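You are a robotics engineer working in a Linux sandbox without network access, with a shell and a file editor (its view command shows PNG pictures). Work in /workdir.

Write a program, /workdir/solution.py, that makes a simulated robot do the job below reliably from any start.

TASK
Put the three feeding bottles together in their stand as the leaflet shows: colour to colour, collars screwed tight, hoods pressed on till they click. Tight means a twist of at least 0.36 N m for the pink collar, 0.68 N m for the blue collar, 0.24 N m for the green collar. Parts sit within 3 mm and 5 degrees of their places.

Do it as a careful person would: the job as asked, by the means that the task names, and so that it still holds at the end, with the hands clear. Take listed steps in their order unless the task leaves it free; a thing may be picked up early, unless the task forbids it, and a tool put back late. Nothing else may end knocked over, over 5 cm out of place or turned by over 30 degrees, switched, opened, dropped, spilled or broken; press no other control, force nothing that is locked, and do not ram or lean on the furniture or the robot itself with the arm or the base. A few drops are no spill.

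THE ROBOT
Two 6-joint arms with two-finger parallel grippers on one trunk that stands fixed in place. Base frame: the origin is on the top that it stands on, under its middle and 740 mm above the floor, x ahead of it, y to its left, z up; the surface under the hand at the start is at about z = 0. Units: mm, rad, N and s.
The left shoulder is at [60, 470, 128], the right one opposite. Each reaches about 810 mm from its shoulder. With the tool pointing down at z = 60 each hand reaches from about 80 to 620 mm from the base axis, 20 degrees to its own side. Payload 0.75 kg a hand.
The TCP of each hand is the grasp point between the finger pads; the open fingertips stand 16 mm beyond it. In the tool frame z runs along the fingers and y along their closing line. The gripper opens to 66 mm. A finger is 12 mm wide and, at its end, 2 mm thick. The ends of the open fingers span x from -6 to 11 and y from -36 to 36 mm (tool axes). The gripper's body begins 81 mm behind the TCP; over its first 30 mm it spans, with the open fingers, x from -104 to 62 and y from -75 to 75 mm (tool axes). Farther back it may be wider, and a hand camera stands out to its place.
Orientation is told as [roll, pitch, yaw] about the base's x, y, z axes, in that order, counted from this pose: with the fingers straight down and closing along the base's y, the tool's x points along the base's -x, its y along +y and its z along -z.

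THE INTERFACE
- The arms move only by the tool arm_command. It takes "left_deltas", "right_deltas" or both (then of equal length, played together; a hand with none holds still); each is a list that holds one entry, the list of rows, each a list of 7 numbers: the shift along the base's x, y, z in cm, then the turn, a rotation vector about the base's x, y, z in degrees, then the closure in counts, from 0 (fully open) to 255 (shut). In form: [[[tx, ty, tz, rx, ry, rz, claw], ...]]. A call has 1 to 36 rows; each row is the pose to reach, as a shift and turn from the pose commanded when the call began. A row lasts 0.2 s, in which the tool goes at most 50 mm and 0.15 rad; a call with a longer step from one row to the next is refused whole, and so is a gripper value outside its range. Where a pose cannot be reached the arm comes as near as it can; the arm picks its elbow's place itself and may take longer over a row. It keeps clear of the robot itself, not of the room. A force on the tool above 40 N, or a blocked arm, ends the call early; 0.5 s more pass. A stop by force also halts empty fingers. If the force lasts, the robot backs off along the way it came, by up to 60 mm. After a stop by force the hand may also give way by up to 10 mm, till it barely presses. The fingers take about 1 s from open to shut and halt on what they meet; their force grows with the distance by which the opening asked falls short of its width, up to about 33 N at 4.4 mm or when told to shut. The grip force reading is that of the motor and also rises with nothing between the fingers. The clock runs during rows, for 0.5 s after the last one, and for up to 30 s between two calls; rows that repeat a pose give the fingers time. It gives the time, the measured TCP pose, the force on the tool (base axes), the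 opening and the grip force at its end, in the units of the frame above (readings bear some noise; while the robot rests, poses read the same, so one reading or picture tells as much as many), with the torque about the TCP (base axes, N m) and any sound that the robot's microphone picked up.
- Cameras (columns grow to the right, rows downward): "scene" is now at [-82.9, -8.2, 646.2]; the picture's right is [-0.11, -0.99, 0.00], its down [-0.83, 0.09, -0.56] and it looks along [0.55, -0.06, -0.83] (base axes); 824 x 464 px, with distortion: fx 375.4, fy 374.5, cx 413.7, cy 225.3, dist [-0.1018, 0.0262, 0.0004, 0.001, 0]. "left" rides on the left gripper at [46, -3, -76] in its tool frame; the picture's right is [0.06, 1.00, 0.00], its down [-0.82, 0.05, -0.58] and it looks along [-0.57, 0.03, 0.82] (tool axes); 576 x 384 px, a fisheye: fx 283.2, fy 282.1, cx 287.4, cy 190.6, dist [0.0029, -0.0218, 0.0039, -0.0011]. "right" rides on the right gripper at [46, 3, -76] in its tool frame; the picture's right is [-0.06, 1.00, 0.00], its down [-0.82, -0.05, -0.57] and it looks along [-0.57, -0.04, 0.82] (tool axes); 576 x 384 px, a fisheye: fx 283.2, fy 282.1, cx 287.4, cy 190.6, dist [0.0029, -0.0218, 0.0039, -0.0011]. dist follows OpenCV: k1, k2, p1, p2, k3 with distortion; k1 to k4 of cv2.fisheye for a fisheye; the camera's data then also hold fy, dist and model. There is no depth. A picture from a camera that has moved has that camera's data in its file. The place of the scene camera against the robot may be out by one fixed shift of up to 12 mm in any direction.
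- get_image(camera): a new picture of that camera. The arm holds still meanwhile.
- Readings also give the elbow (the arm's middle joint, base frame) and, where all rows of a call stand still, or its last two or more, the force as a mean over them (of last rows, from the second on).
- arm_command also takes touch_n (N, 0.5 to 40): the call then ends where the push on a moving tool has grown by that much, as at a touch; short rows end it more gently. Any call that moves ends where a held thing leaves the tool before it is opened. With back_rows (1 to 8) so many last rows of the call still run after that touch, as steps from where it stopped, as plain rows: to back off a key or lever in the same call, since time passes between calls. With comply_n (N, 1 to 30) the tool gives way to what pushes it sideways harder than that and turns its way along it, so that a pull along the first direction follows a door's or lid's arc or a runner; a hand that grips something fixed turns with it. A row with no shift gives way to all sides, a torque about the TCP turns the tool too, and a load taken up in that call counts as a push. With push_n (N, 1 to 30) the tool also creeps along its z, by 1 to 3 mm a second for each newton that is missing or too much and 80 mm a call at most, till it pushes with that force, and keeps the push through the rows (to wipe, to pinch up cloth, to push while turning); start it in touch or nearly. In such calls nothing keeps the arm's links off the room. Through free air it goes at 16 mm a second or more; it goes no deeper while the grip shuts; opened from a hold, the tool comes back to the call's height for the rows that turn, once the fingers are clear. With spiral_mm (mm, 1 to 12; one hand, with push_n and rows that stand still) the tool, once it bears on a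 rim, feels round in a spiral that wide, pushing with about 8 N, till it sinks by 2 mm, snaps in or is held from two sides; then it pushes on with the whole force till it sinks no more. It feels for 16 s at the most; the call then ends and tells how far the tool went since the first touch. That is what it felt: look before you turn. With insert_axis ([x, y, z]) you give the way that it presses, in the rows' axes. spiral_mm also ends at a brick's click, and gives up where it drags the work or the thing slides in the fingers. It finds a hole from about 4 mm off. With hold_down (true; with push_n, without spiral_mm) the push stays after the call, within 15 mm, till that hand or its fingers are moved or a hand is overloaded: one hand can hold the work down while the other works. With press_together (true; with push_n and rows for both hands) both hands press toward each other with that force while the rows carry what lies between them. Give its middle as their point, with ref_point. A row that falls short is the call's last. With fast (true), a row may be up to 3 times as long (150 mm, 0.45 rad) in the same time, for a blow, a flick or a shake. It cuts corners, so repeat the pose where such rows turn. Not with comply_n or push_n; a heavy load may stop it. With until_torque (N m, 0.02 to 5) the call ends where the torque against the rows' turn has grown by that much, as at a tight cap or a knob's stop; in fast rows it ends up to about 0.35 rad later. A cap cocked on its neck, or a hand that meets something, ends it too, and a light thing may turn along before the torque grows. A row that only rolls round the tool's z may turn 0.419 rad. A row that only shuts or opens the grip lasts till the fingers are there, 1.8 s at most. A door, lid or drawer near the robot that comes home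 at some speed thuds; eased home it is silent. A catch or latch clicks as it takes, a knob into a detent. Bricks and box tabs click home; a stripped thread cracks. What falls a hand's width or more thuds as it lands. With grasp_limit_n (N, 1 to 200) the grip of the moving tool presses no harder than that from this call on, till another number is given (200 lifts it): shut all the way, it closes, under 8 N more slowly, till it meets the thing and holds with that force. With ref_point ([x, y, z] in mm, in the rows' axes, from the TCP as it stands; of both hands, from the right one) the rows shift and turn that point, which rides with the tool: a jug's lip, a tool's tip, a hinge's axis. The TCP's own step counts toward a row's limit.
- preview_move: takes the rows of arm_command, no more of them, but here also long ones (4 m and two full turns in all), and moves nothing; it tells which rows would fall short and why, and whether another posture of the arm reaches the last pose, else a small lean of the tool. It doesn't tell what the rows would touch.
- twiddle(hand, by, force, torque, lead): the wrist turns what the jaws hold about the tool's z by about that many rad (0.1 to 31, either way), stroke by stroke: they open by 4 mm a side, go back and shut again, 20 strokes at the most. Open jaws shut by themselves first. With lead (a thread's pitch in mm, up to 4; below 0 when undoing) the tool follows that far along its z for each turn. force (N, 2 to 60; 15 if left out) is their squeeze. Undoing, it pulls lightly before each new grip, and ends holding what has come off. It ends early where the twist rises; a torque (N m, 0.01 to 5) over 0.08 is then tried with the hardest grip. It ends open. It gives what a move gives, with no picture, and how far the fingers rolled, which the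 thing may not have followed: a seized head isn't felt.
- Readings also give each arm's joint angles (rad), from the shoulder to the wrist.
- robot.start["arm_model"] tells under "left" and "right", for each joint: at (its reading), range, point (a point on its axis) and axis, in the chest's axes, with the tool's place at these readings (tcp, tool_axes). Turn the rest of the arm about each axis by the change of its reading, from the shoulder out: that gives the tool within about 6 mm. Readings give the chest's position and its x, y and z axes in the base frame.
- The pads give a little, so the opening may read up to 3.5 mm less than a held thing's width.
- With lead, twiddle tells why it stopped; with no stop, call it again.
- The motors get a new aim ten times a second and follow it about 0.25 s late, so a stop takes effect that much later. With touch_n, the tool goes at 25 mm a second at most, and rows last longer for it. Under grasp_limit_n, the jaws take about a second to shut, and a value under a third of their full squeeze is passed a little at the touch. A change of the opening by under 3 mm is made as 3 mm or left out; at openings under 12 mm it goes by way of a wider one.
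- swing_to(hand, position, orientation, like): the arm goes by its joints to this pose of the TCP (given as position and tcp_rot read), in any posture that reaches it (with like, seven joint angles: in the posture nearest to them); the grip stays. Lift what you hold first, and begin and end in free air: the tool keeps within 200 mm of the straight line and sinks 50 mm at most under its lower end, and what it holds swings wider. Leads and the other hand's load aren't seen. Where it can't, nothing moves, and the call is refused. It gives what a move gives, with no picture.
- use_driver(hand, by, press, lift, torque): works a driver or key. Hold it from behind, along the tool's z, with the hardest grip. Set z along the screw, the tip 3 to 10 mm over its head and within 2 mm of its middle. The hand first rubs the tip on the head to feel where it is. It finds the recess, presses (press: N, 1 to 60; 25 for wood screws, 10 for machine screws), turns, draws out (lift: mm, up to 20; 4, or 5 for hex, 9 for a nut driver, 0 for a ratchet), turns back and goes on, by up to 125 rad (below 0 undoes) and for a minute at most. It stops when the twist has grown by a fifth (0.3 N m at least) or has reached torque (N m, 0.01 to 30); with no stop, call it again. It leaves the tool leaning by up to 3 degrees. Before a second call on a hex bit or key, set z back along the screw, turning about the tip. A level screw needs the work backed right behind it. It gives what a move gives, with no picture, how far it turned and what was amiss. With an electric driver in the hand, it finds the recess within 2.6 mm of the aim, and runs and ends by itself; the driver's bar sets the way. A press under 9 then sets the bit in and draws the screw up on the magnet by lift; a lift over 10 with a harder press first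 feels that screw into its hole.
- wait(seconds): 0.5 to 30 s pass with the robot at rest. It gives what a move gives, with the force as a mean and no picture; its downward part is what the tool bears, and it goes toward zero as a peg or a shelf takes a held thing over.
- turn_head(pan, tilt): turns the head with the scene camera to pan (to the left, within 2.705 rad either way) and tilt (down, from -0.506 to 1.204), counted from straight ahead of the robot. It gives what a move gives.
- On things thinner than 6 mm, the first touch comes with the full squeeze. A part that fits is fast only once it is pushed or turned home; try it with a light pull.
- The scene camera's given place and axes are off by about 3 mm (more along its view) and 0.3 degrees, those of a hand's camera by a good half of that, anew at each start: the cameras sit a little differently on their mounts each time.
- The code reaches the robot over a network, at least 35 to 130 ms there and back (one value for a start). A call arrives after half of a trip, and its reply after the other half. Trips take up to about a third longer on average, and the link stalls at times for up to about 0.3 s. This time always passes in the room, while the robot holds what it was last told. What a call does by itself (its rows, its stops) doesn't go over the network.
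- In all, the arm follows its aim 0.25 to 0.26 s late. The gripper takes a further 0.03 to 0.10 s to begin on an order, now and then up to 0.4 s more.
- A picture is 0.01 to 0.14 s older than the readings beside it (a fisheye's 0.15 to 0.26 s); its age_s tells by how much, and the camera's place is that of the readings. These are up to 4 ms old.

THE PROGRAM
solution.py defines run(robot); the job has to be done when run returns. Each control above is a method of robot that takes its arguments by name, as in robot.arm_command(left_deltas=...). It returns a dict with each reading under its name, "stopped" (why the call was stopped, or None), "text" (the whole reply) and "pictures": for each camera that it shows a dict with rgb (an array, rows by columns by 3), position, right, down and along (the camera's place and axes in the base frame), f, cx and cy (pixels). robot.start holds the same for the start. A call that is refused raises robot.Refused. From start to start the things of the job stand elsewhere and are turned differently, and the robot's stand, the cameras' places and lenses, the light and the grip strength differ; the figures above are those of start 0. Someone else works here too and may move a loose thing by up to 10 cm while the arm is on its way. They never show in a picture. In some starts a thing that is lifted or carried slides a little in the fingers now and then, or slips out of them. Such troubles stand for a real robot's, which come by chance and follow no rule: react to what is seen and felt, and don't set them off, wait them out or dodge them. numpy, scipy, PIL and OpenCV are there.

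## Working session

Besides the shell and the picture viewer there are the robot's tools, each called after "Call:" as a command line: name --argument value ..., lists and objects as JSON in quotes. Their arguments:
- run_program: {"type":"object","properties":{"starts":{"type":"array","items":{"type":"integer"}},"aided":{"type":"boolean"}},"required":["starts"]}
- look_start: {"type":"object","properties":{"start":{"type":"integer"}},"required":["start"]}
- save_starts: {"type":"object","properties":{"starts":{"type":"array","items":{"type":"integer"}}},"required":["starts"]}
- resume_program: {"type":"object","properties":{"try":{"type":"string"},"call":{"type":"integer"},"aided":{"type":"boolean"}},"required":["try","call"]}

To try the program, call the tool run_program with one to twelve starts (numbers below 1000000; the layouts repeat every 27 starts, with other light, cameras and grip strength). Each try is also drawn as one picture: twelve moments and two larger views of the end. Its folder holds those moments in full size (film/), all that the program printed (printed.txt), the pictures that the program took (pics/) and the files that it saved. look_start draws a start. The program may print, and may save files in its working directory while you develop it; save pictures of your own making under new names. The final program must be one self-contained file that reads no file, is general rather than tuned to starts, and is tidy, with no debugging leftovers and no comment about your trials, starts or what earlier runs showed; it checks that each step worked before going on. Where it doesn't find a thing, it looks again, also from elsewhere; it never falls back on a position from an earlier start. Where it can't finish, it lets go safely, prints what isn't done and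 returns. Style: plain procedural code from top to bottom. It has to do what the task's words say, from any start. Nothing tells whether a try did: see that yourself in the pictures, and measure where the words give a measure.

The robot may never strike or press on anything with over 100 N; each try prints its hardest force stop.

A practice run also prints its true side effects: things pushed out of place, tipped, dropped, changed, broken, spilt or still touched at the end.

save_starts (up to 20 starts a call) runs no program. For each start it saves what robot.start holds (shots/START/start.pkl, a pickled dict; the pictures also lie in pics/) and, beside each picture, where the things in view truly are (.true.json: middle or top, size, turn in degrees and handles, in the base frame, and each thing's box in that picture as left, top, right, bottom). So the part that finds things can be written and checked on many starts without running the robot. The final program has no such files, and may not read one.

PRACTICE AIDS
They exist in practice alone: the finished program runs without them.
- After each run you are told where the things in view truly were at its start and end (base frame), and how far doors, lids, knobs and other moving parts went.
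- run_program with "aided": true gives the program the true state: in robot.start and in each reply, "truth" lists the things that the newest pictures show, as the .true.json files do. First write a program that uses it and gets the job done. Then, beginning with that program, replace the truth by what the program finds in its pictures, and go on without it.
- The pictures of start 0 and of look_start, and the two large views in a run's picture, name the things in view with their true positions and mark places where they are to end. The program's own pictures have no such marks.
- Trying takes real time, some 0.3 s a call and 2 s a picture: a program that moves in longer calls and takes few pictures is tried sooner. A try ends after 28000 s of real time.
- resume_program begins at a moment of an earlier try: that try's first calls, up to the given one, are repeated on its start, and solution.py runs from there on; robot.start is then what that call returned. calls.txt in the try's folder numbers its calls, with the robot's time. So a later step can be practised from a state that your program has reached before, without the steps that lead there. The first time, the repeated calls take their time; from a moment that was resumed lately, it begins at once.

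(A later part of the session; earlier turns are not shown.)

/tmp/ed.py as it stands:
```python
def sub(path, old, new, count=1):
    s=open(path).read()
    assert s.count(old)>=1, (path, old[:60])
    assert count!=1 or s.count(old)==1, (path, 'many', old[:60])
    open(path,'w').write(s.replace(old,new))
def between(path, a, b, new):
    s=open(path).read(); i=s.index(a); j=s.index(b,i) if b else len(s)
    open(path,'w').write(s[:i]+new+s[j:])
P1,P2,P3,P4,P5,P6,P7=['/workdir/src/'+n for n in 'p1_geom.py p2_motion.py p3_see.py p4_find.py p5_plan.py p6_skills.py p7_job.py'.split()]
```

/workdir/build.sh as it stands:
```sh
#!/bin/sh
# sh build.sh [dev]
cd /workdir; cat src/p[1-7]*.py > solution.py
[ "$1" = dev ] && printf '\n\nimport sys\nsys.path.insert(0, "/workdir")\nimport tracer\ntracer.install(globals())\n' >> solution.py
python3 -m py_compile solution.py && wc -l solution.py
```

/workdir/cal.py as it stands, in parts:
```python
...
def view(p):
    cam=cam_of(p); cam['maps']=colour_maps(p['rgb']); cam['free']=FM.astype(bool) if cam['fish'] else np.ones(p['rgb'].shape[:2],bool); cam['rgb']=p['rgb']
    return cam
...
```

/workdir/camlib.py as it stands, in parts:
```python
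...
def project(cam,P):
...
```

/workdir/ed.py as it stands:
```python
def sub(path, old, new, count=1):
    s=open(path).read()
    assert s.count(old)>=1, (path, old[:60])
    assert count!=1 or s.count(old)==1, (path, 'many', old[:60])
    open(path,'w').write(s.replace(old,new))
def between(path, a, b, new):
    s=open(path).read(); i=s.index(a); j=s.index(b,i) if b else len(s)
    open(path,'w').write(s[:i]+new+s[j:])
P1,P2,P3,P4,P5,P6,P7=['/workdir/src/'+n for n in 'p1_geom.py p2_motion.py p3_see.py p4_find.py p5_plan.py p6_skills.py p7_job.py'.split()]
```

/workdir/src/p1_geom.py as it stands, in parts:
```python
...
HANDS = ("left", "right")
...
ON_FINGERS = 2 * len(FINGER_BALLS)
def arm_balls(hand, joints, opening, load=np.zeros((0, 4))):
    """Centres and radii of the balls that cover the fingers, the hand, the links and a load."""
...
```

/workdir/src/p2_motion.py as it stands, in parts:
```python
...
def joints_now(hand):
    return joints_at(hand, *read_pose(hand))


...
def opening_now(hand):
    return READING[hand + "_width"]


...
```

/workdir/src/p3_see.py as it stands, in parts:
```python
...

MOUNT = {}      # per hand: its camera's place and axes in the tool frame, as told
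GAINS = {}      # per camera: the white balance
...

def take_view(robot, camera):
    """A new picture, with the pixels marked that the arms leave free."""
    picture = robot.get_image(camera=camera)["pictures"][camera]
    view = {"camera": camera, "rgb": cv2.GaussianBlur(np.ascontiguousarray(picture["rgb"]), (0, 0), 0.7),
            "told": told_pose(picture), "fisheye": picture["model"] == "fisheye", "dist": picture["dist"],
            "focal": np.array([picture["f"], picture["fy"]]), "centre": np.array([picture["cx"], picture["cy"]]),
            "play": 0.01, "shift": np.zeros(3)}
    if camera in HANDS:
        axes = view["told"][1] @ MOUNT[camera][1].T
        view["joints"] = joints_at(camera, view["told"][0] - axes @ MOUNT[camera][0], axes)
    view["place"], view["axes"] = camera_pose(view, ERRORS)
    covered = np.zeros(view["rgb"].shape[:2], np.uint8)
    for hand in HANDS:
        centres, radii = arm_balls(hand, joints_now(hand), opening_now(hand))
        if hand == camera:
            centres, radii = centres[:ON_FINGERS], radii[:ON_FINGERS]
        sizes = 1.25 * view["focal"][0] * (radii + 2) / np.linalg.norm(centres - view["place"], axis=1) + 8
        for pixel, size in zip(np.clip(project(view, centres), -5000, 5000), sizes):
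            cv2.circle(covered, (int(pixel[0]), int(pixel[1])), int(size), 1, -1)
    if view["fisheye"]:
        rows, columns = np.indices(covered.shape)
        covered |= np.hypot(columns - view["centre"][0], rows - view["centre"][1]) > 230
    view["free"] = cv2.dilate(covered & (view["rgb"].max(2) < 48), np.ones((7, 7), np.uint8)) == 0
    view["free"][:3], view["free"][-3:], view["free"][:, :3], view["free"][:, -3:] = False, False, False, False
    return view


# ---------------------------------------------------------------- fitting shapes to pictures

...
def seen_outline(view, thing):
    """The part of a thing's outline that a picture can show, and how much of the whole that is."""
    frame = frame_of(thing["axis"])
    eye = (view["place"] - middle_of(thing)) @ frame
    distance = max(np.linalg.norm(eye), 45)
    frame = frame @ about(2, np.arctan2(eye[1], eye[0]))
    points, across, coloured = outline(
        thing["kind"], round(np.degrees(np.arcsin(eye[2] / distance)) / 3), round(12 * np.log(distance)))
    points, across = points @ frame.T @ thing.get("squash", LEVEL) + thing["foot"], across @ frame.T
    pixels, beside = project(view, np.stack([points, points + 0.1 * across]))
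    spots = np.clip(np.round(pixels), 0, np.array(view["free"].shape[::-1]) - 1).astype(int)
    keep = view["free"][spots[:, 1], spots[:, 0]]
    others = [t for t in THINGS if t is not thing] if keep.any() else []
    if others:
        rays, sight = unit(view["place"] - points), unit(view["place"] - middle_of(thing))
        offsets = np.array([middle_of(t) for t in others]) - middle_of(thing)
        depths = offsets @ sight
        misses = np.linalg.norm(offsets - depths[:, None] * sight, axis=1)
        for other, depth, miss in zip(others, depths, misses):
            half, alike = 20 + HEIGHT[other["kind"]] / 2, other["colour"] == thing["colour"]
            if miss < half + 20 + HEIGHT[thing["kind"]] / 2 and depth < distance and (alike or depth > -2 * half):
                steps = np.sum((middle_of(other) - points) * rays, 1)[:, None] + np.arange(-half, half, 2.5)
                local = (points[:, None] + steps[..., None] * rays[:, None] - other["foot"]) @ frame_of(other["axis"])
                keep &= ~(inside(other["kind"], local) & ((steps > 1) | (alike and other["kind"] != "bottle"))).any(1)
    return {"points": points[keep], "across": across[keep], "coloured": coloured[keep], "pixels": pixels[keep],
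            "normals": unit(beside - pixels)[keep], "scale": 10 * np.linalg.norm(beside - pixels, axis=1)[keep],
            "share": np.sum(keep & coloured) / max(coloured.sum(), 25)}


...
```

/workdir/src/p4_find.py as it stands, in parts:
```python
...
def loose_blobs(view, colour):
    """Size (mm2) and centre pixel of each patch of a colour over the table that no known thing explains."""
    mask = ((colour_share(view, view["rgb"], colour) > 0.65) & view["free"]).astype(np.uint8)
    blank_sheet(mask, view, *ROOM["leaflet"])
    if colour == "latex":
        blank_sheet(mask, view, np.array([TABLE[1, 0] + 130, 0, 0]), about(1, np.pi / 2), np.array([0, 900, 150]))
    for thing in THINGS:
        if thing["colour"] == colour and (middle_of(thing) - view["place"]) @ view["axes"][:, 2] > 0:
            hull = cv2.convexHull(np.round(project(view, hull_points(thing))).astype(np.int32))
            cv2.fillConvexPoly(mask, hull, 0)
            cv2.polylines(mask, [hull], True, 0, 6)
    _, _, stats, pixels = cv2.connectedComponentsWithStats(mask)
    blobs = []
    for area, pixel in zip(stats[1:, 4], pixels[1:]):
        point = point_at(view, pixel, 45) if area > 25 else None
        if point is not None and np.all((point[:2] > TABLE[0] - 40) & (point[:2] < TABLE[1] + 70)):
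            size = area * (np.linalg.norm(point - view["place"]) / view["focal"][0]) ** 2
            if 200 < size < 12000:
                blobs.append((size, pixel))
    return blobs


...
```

```bash
cd /workdir; export OMP_NUM_THREADS=1; (python3 fake.py 0 11 13 14 17 20 5 6 7 8 > /tmp/fa.txt 2>&1 &) ; (python3 fake.py 1 9 12 15 16 18 19 21 > /tmp/fb.txt 2>&1 &); grep -v follow_stand /tmp/f1/out.txt | sed 's/  */ /g; s/\[ /[/g' | cut -c1-190 | sed -n '20,40p;85,125p'; tail -32 /tmp/f1/out.txt | grep -v follow_stand | sed 's/  */ /g; s/\[ /[/g' | cut -c1-190
```

```text
 <latex teat [390.1 -45.8 8.0] 0°> err [2.1 3.2 -0.0] true z 31 tilt 0 yaw 0 (cpu 8)
 32 33 best_stand_place -> <green ring [547.0 -60.0 18.0] 0°> <blue ring [462.0 -60.0 18.0] 0°> <pink ring [377.0 -60.0 18.0] 0°> (cpu 10)
 32 33 move_aside <latex teat [390.1 -45.8 8.0] 0°> <green ring [547.0 -60.0 18.0] 0°> <blue ring [462.0 -60.0 18.0] 0°> <pink ring [377.0 -60.0 18.0] 0°>
 32 33 transfer <latex teat [390.1 -45.8 8.0] 0°> <latex teat [510.0 -300.0 8.0] 0°>
 37 41 refit -> <latex teat [389.5 -45.4 8.0] 0°> err [1.5 3.6 0.0] true z 31 tilt 0 yaw 0 sup 1.00 
 37 41 pick_up right <latex teat [389.5 -45.4 8.0] 0°> axes(tilt 23 head 23)
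 38 43 settle -> [0.1 -0.2 -0.3] F [0.0 0.0 0.0] w 46.0 
 39 44 close_on -> right teat F [0.0 0.0 0.1] w 23.0 
 41 46 check_hold -> <latex teat [390.2 -44.8 52.9] 0°> err [1.8 3.8 -0.5] true z 76 tilt 0 yaw 0 in tool [12.0 0.0 30.8] [-21.8 0.1 -53.0] sup 1.00 w 23.0 
 41 46 put_down right <latex teat [510.0 -300.0 8.0] 0°>
 45 50 check_hold -> <latex teat [509.5 -300.2 52.2] 0°> err [2.6 4.0 -0.5] true z 76 tilt 0 yaw 0 in tool [12.0 0.0 30.7] [-21.8 0.1 -53.0] sup 1.00 w 23.0 
 47 53 lower -> -0.35 (aim -2) off [-0.5 -0.8] F [0.0 0.0 6.0] w 23.0 
 52 56 refit -> <latex teat [510.8 -300.8 8.0] 0°> err [2.7 3.8 -0.0] true z 31 tilt 0 yaw 0 sup 1.00 
 52 56 carry_stand <green ring [547.0 -60.0 18.0] 0°> <blue ring [462.0 -60.0 18.0] 0°> <pink ring [377.0 -60.0 18.0] 0°>
 57 62 settle -> [-0.2 -0.6 -1.5] F [0.0 0.0 0.0] w 22.0 
 58 63 close_on -> right ring F [0.0 0.0 0.7] w 4.5 
 69 75 transfer <pink bottle [415.0 265.4 8.2] 0°> <pink bottle [376.4 -59.5 18.0] 0° in pink>
 74 82 refit -> <pink bottle [414.7 265.3 8.5] 0°> err [0.8 2.3 0.0] true z 71 tilt 0 yaw 0 sup 0.98 
 74 82 pick_up left <pink bottle [414.7 265.3 8.5] 0°> axes(tilt 30 head -0)
 75 84 settle -> [0.3 -0.2 0.2] F [0.0 0.0 0.0] w 66.0 
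 76 85 close_on -> left bottle F [0.0 0.0 0.0] w 52.0 
 141 144 watching_joints -> left [379.7 74.7 158.7] axes(tilt 42 head -90) 
 146 150 refit -> <latex teat [616.2 -258.6 7.9] 0°> err [2.2 4.3 -0.1] true z 31 tilt 0 yaw 0 sup 0.98 
 146 150 pick_up right <latex teat [616.2 -258.6 7.9] 0°> axes(tilt 23 head 30)
 147 153 settle -> [-0.3 0.0 -0.5] F [0.0 0.0 0.0] w 46.0 
 148 154 close_on -> right teat F [0.0 0.0 0.0] w 23.0 
 150 155 check_hold -> <latex teat [615.9 -257.8 51.8] 0°> err [2.4 4.4 -0.6] true z 75 tilt 0 yaw 0 in tool [12.3 0.1 30.4] [-21.9 0.0 -53.0] sup 1.00 w 23.0 
 150 155 put_in right <latex teat [376.8 -59.5 136.9] 0° in pink>
 154 158 check_hold -> <latex teat [376.9 -59.2 180.7] 0°> err [1.9 3.9 -0.5] true z 204 tilt 0 yaw 0 in tool [12.2 0.1 30.3] [-21.9 -0.0 -53.0] sup 1.00 w 23.0 
 154 158 seat_seen -> off [0.1 0.5 43.2] lean 0.4 seat-nominal [-0.5 -0.4 0.6] sup 1.00/0.8 1.00/0.3 1.00/0.9 err [2.0 3.9 -0.6] true z 204 tilt 0 yaw 0 
 155 160 settle -> [-0.2 0.1 -1.1] F [0.0 0.0 0.0] w 23.0 
 156 162 lower -> -0.95 (aim -2) off [0.2 0.0] F [0.0 0.0 1.3] w 23.0 
 159 162 check_hold -> <latex teat [377.0 -59.7 136.5] 1°> err [1.9 3.9 -0.6] true z 160 tilt 0 yaw 0 in tool [12.2 0.1 30.3] [-21.8 -0.1 -53.0] sup 1.00 w 23.0 
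 159 162 seat_seen -> off [0.2 -0.4 -0.4] lean 0.2 seat-nominal [0.1 -0.0 0.2] sup 1.00/0.8 1.00/0.2 1.00/0.6 err [1.9 3.9 -0.6] true z 160 tilt 0 yaw 0 
 164 165 seat_seen -> off [-0.1 -0.0 -0.6] lean 0.2 seat-nominal [-0.1 0.0 0.6] sup 1.00/1.0 0.97/0.5 0.99/0.7 err [1.8 4.0 -0.3] true z 160 tilt 0 yaw 0 
 164 165 check_seated -> True 
 164 165 transfer <latex teat [623.0 -195.7 7.8] 0°> <latex teat [461.6 -59.2 136.7] 0° in blue>
 168 168 refit -> <latex teat [623.0 -195.5 7.9] 0°> err [2.0 4.5 -0.1] true z 31 tilt 0 yaw 0 sup 1.00 
 168 168 pick_up right <latex teat [623.0 -195.5 7.9] 0°> axes(tilt 23 head -0)
 169 170 settle -> [-0.1 0.2 -0.2] F [0.0 0.0 0.0] w 46.0 
 170 171 close_on -> right teat F [0.0 0.0 3.1] w 23.0 
 172 173 check_hold -> <latex teat [624.0 -195.9 54.6] 0°> err [2.3 4.5 -0.5] true z 78 tilt 0 yaw 0 in tool [12.1 0.1 30.1] [-21.8 -0.1 -53.0] sup 1.00 w 23.0 
 172 173 put_in right <latex teat [461.6 -59.2 136.7] 0° in blue>
 176 176 check_hold -> <latex teat [461.4 -59.0 182.4] 0°> err [1.9 4.1 -0.6] true z 206 tilt 0 yaw 0 in tool [12.2 0.0 30.3] [-22.0 0.0 -52.9] sup 1.00 w 23.0 
 176 176 seat_seen -> off [-0.3 0.4 45.3] lean 0.1 seat-nominal [0.1 0.2 0.3] sup 1.00/0.8 0.93/0.3 0.99/0.9 err [2.0 4.1 -0.7] true z 206 tilt 0 yaw 0 
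 178 179 settle -> [-0.1 0.1 -1.4] F [0.0 0.0 0.0] w 23.0 
 179 180 lower -> -0.66 (aim -2) off [0.1 0.1] F [0.0 0.0 1.5] w 23.0 
 182 180 check_hold -> <latex teat [461.8 -59.2 136.4] 0°> err [1.9 4.2 -0.7] true z 160 tilt 0 yaw 0 in tool [12.3 0.1 30.3] [-22.0 0.0 -52.9] sup 1.00 w 23.0 
 182 180 seat_seen -> off [0.1 -0.1 -0.4] lean 0.2 seat-nominal [0.0 0.1 0.2] sup 1.00/0.8 1.00/0.2 1.00/0.6 err [1.8 4.2 -0.6] true z 160 tilt 0 yaw 0 
 187 184 seat_seen -> off [-0.1 -0.1 -0.4] lean 0.4 seat-nominal [-0.2 0.1 0.7] sup 1.00/1.0 1.00/0.5 1.00/0.7 err [1.6 4.0 -0.1] true z 160 tilt 0 yaw 0 
 187 184 check_seated -> True 
 187 184 transfer <latex teat [510.8 -300.8 8.0] 0°> <latex teat [546.4 -59.3 136.9] 0° in green>
 187 184 watching_joints -> left [549.4 74.8 158.7] axes(tilt 42 head -90) 
 192 190 refit -> <latex teat [510.3 -301.0 8.1] 0°> err [2.2 3.6 0.0] true z 31 tilt 0 yaw 0 sup 0.99 
 192 190 pick_up right <latex teat [510.3 -301.0 8.1] 0°> axes(tilt 38 head 60)
 193 192 settle -> [-0.8 0.2 -0.9] F [0.0 0.0 0.0] w 46.0 
 194 193 close_on -> right teat F [0.0 0.0 0.0] w 23.0 
 196 195 check_hold -> <latex teat [511.0 -300.6 53.3] 0°> err [2.4 3.8 -0.4] true z 77 tilt 0 yaw 0 in tool [17.8 0.1 27.1] [-34.9 -0.1 -45.5] sup 0.99 w 23.0 
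 196 195 put_in right <latex teat [546.4 -59.3 136.9] 0° in green>
 200 197 check_hold -> <latex teat [546.5 -59.0 180.2] 0°> err [1.9 4.1 -0.6] true z 204 tilt 0 yaw 0 in tool [17.8 0.1 27.2] [-34.9 -0.0 -45.5] sup 1.00 w 23.0 
 200 197 seat_seen -> off [-0.0 0.9 42.9] lean 0.3 seat-nominal [-0.1 -0.3 0.4] sup 1.00/0.8 1.00/0.3 0.97/0.7 err [1.9 4.1 -0.6] true z 204 tilt 0 yaw 0 
 201 199 settle -> [0.2 -0.1 -0.0] F [0.0 0.0 0.0] w 23.0 
 523 651 settle -> [-0.1 0.4 1.0] F [0.0 0.0 0.0] w 66.0 
 524 652 close_on -> right hood F [0.0 0.0 0.7] w 53.0 
 ! 528 None | snap
 534 660 transfer <green hood [435.2 156.8 7.7] 0°> <green hood [546.3 -59.3 145.9] 0° in green>
 534 660 watching_joints -> right [549.5 -193.6 166.6] axes(tilt 42 head 90) 
 539 669 refit -> <green hood [434.9 156.6 7.4] 0°> err [0.9 2.6 -0.3] true z 32 tilt 0 yaw 0 sup 1.00 
 539 669 pick_up left <green hood [434.9 156.6 7.4] 0°> axes(tilt 67 head -8)
 540 671 settle -> [0.2 0.4 -0.2] F [0.0 0.0 0.0] w 66.0 
 541 672 close_on -> left hood F [0.0 0.0 0.7] w 53.0 
 543 674 check_hold -> <green hood [435.8 156.4 62.8] 0°> err [1.2 2.5 -0.5] true z 88 tilt 0 yaw 0 in tool [16.9 0.0 14.3] [-52.9 -0.1 -22.0] sup 1.00 w 53.0 
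 543 674 put_in left <green hood [546.3 -59.3 145.9] 0° in green>
 547 679 check_hold -> <green hood [546.1 -59.9 200.1] 0°> err [2.2 3.2 -1.0] true z 225 tilt 0 yaw 0 in tool [17.0 0.1 14.3] [-52.9 -0.1 -22.0] sup 1.00 w 53.0 
 547 679 seat_seen -> off [-0.5 0.1 54.8] lean 0.1 seat-nominal [-0.2 0.1 0.1] sup 1.00/0.7 1.00/0.4 1.00/0.5 err [2.2 3.2 -1.0] true z 225 tilt 0 yaw 0 
 550 683 settle -> [-0.1 0.0 1.9] F [0.0 0.0 0.0] w 53.0 
 551 684 lower -> -0.26 (aim -2) off [0.3 -0.2] F [0.0 0.0 0.0] w 53.0 
 554 684 check_hold -> <green hood [546.8 -60.2 145.0] 1°> err [2.1 3.3 -1.1] true z 170 tilt 1 yaw 0 in tool [17.1 -0.1 14.3] [-52.9 -0.1 -22.1] sup 0.96 w 53.0 
 554 684 seat_seen -> off [0.2 0.3 -0.0] lean 1.0 seat-nominal [-0.0 -0.3 -0.1] sup 0.96/0.4 1.00/0.2 1.00/0.1 err [2.1 3.3 -1.1] true z 170 tilt 1 yaw 0 
 559 688 seat_seen -> off [0.2 -0.2 0.0] lean 0.2 seat-nominal [-0.1 -0.2 0.1] sup 1.00/0.5 1.00/0.3 1.00/0.5 err [2.1 3.1 -0.7] true z 170 tilt 0 yaw 0 
 559 688 check_seated -> True 
 559 688 press_hood <green hood [546.6 -60.0 145.2] 0° in green>
 559 688 watching_joints -> left [549.6 74.1 167.0] axes(tilt 42 head -90) 
 565 694 settle -> [0.7 -0.9 0.2] F [0.0 0.0 0.0] w 66.0 
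 566 695 close_on -> right hood F [0.0 0.0 0.4] w 53.0 
 ! 570 None | snap
 578 711 END []
```

```bash
cd /workdir; ls /tmp/f1/pics | grep '^55'; python3 -c "
import cv2,numpy as np
a=[cv2.imread('/tmp/f1/pics/%s.png'%n) for n in ('548_right','555_right','553_left','560_right')]
cv2.imwrite('v/a.png',np.vstack([np.hstack(a[:2]),np.hstack(a[2:])]))"
```

```text
553_left.png
554_scene.png
555_right.png
558_left.png
559_scene.png
```

View /workdir/v/a.png

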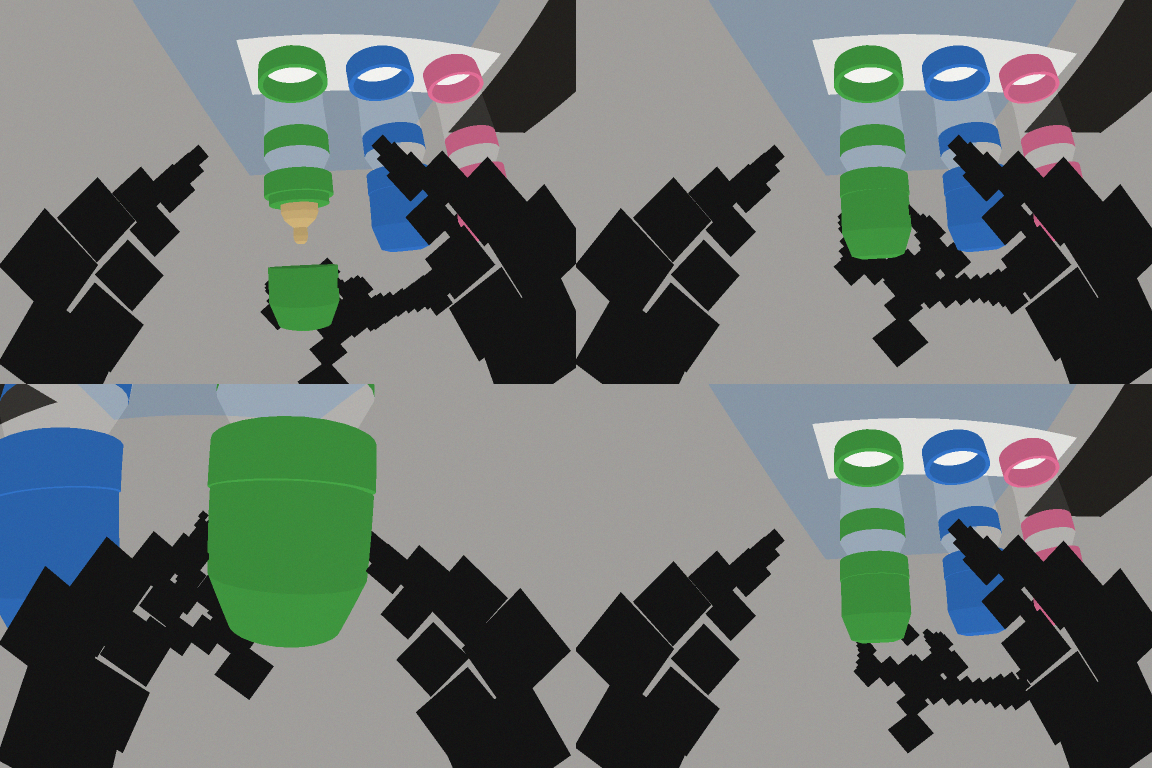

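```bash
cd /workdir; python3 - <<'EOF'
from ed import *
between(P3,'''    covered = np.zeros(view["rgb"].shape[:2], np.uint8)''','''# ---------------------------------------------------------------- fitting shapes''','''    view["clear_to"] = clear_depths(view)
    return view


''')
sub(P3,'''def take_view(robot, camera):
    """A new picture, with the pixels marked that the arms leave free."""
''','''def clear_depths(view):
    """For each pixel: how far the camera sees there before an arm is in the way."""
    discs = []
    for hand in HANDS:
        centres, radii = arm_balls(hand, joints_now(hand), opening_now(hand))
        if hand == view["camera"]:
            centres, radii = centres[:ON_FINGERS], radii[:ON_FINGERS]
        distances = np.linalg.norm(centres - view["place"], axis=1)
        sizes = 1.25 * view["focal"][0] * (radii + 2) / distances + 8
        discs += zip(distances - radii - 12, sizes, *np.clip(project(view, centres), -5000, 5000).T)
    depths = np.full(view["rgb"].shape[:2], FAR, np.float32)
    for depth, size, column, row in sorted(discs, reverse=True):
        cv2.circle(depths, (int(column), int(row)), int(size), float(depth), -1)
    if view["fisheye"]:
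        rows, columns = np.indices(depths.shape)
        depths[np.hypot(columns - view["centre"][0], rows - view["centre"][1]) > 230] = 0
    depths[view["rgb"].max(2) >= 48] = FAR
    depths[[0, -1]], depths[:, [0, -1]] = 0, 0
    return cv2.erode(depths, np.ones((7, 7), np.uint8))


def take_view(robot, camera):
    """A new picture, with the place from which it was taken."""
''')
sub(P3,'''np.array(view["free"].shape[::-1]) - 1).astype(int)
    keep = view["free"][spots[:, 1], spots[:, 0]]
''','''np.array(view["clear_to"].shape[::-1]) - 1).astype(int)
    keep = view["clear_to"][spots[:, 1], spots[:, 0]] > np.linalg.norm(points - view["place"], axis=1)
''')
sub(P3,"MOUNT = {} ","FAR = 5000.0\nMOUNT = {} ")
sub(P4,'''& view["free"])''','''& (view["clear_to"] == FAR))''')
EOF
grep -n '"free"' src/* *.py | cut -c1-120; sleep 420; cat /tmp/fa.txt /tmp/fb.txt
```

```text
solution.py:556:    view["free"] = cv2.dilate(covered & (view["rgb"].max(2) < 48), np.ones((7, 7), np.uint8)) == 0
solution.py:557:    view["free"][:3], view["free"][-3:], view["free"][:, :3], view["free"][:, -3:] = False, False, False
solution.py:577:    spots = np.clip(np.round(pixels), 0, np.array(view["free"].shape[::-1]) - 1).astype(int)
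solution.py:578:    keep = view["free"][spots[:, 1], spots[:, 0]]
solution.py:835:    mask = ((colour_share(view, view["rgb"], colour) > 0.65) & view["free"]).astype(np.uint8)
setbacks 0 bugs 0 undone 0
11 clock 702 calls 554 [(4, [np.float64(0.8)], True), (4, [np.float64(1.0)], True), (4, [np.float64(0.78)], True)] hits 0
setbacks 0 bugs 0 undone 0
13 clock 702 calls 577 [(4, [np.float64(0.78)], True), (4, [np.float64(1.06)], True), (4, [np.float64(0.72)], True)] hits 0
setbacks 0 bugs 0 undone 0
14 clock 688 calls 563 [(4, [np.float64(0.77)], True), (4, [np.float64(0.98)], True), (4, [np.float64(0.71)], True)] hits 0
setbacks 0 bugs 0 undone 0
17 clock 690 calls 556 [(4, [np.float64(0.74)], True), (4, [np.float64(1.11)], True), (4, [np.float64(0.82)], True)] hits 0
setbacks 0 bugs 0 undone 0
20 clock 681 calls 556 [(4, [np.float64(0.66)], True), (4, [np.float64(1.04)], True), (4, [np.float64(0.78)], True)] hits 0
setbacks 0 bugs 0 undone 0
9 clock 708 calls 568 [(4, [np.float64(0.73)], True), (4, [np.float64(1.05)], True), (4, [np.float64(0.71)], True)] hits 0
setbacks 1 bugs 0 undone 0
12 clock 738 calls 598 [(4, [np.float64(0.77)], True), (4, [np.float64(1.06)], True), (4, [np.float64(0.76)], True)] hits 0
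setbacks 1 bugs 0 undone 0
15 clock 722 calls 579 [(4, [np.float64(0.73)], True), (4, [np.float64(1.15)], True), (4, [np.float64(0.84)], True)] hits 0
setbacks 1 bugs 0 undone 0
16 clock 688 calls 566 [(4, [np.float64(0.67)], True), (4, [np.float64(1.05)], True), (4, [np.float64(0.73)], True)] hits 0
setbacks 3 bugs 0 undone 0
18 clock 862 calls 709 [(4, [np.float64(0.81)], True), (4, [np.float64(1.06)], True), (4, [np.float64(0.75)], True)] hits 0
```

```bash
cd /workdir; sleep 150; tail -n 4 /tmp/fa.txt /tmp/fb.txt; grep -h "seat_seen" /tmp/f5/out.txt | tail -3 | cut -c1-200; sh build.sh dev; ls resume.txt
```

```text
==> /tmp/fa.txt <==
setbacks 0 bugs 0 undone 0
5 clock 682 calls 550 [(4, [np.float64(0.79)], True), (4, [np.float64(1.01)], True), (4, [np.float64(0.71)], True)] hits 0
setbacks 0 bugs 0 undone 0
6 clock 716 calls 573 [(4, [np.float64(0.69)], True), (4, [np.float64(1.01)], True), (4, [np.float64(0.76)], True)] hits 0

==> /tmp/fb.txt <==
setbacks 2 bugs 0 undone 0
19 clock 778 calls 630 [(4, [np.float64(0.83)], True), (4, [np.float64(1.03)], True), (4, [np.float64(0.76)], True)] hits 0
setbacks 2 bugs 0 undone 0
21 clock 714 calls 576 [(4, [np.float64(0.84)], True), (4, [np.float64(1.06)], True), (4, [np.float64(0.71)], True)] hits 0
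 520   651    seat_seen -> off [ 0.7 -1.0 54.9] lean 0.7 seat-nominal [-1.0  0.4  0.4] sup 0.99/0.7 1.00/0.1 1.00/0.6 err [ 0.9  2.0 -0.7] true z 226 tilt 0 yaw 0 
 525   654    seat_seen -> off [ 0.3 -0.4 -0.4] lean 0.8 seat-nominal [-0.9  0.6  0.4] sup 1.00/0.5 0.00/0.0 1.00/0.3 err [ 1.1  1.8 -0.7] true z 170 tilt 1 yaw 0 
 530   657     seat_seen -> off [ 0.7 -0.2 -0.6] lean 0.4 seat-nominal [-1.3  0.6  0.8] sup 1.00/0.7 1.00/0.1 1.00/0.5 err [ 0.8  1.9 -0.4] true z 170 tilt 0 yaw 0 
2158 solution.py
ls: cannot access 'resume.txt': No such file or directory
```

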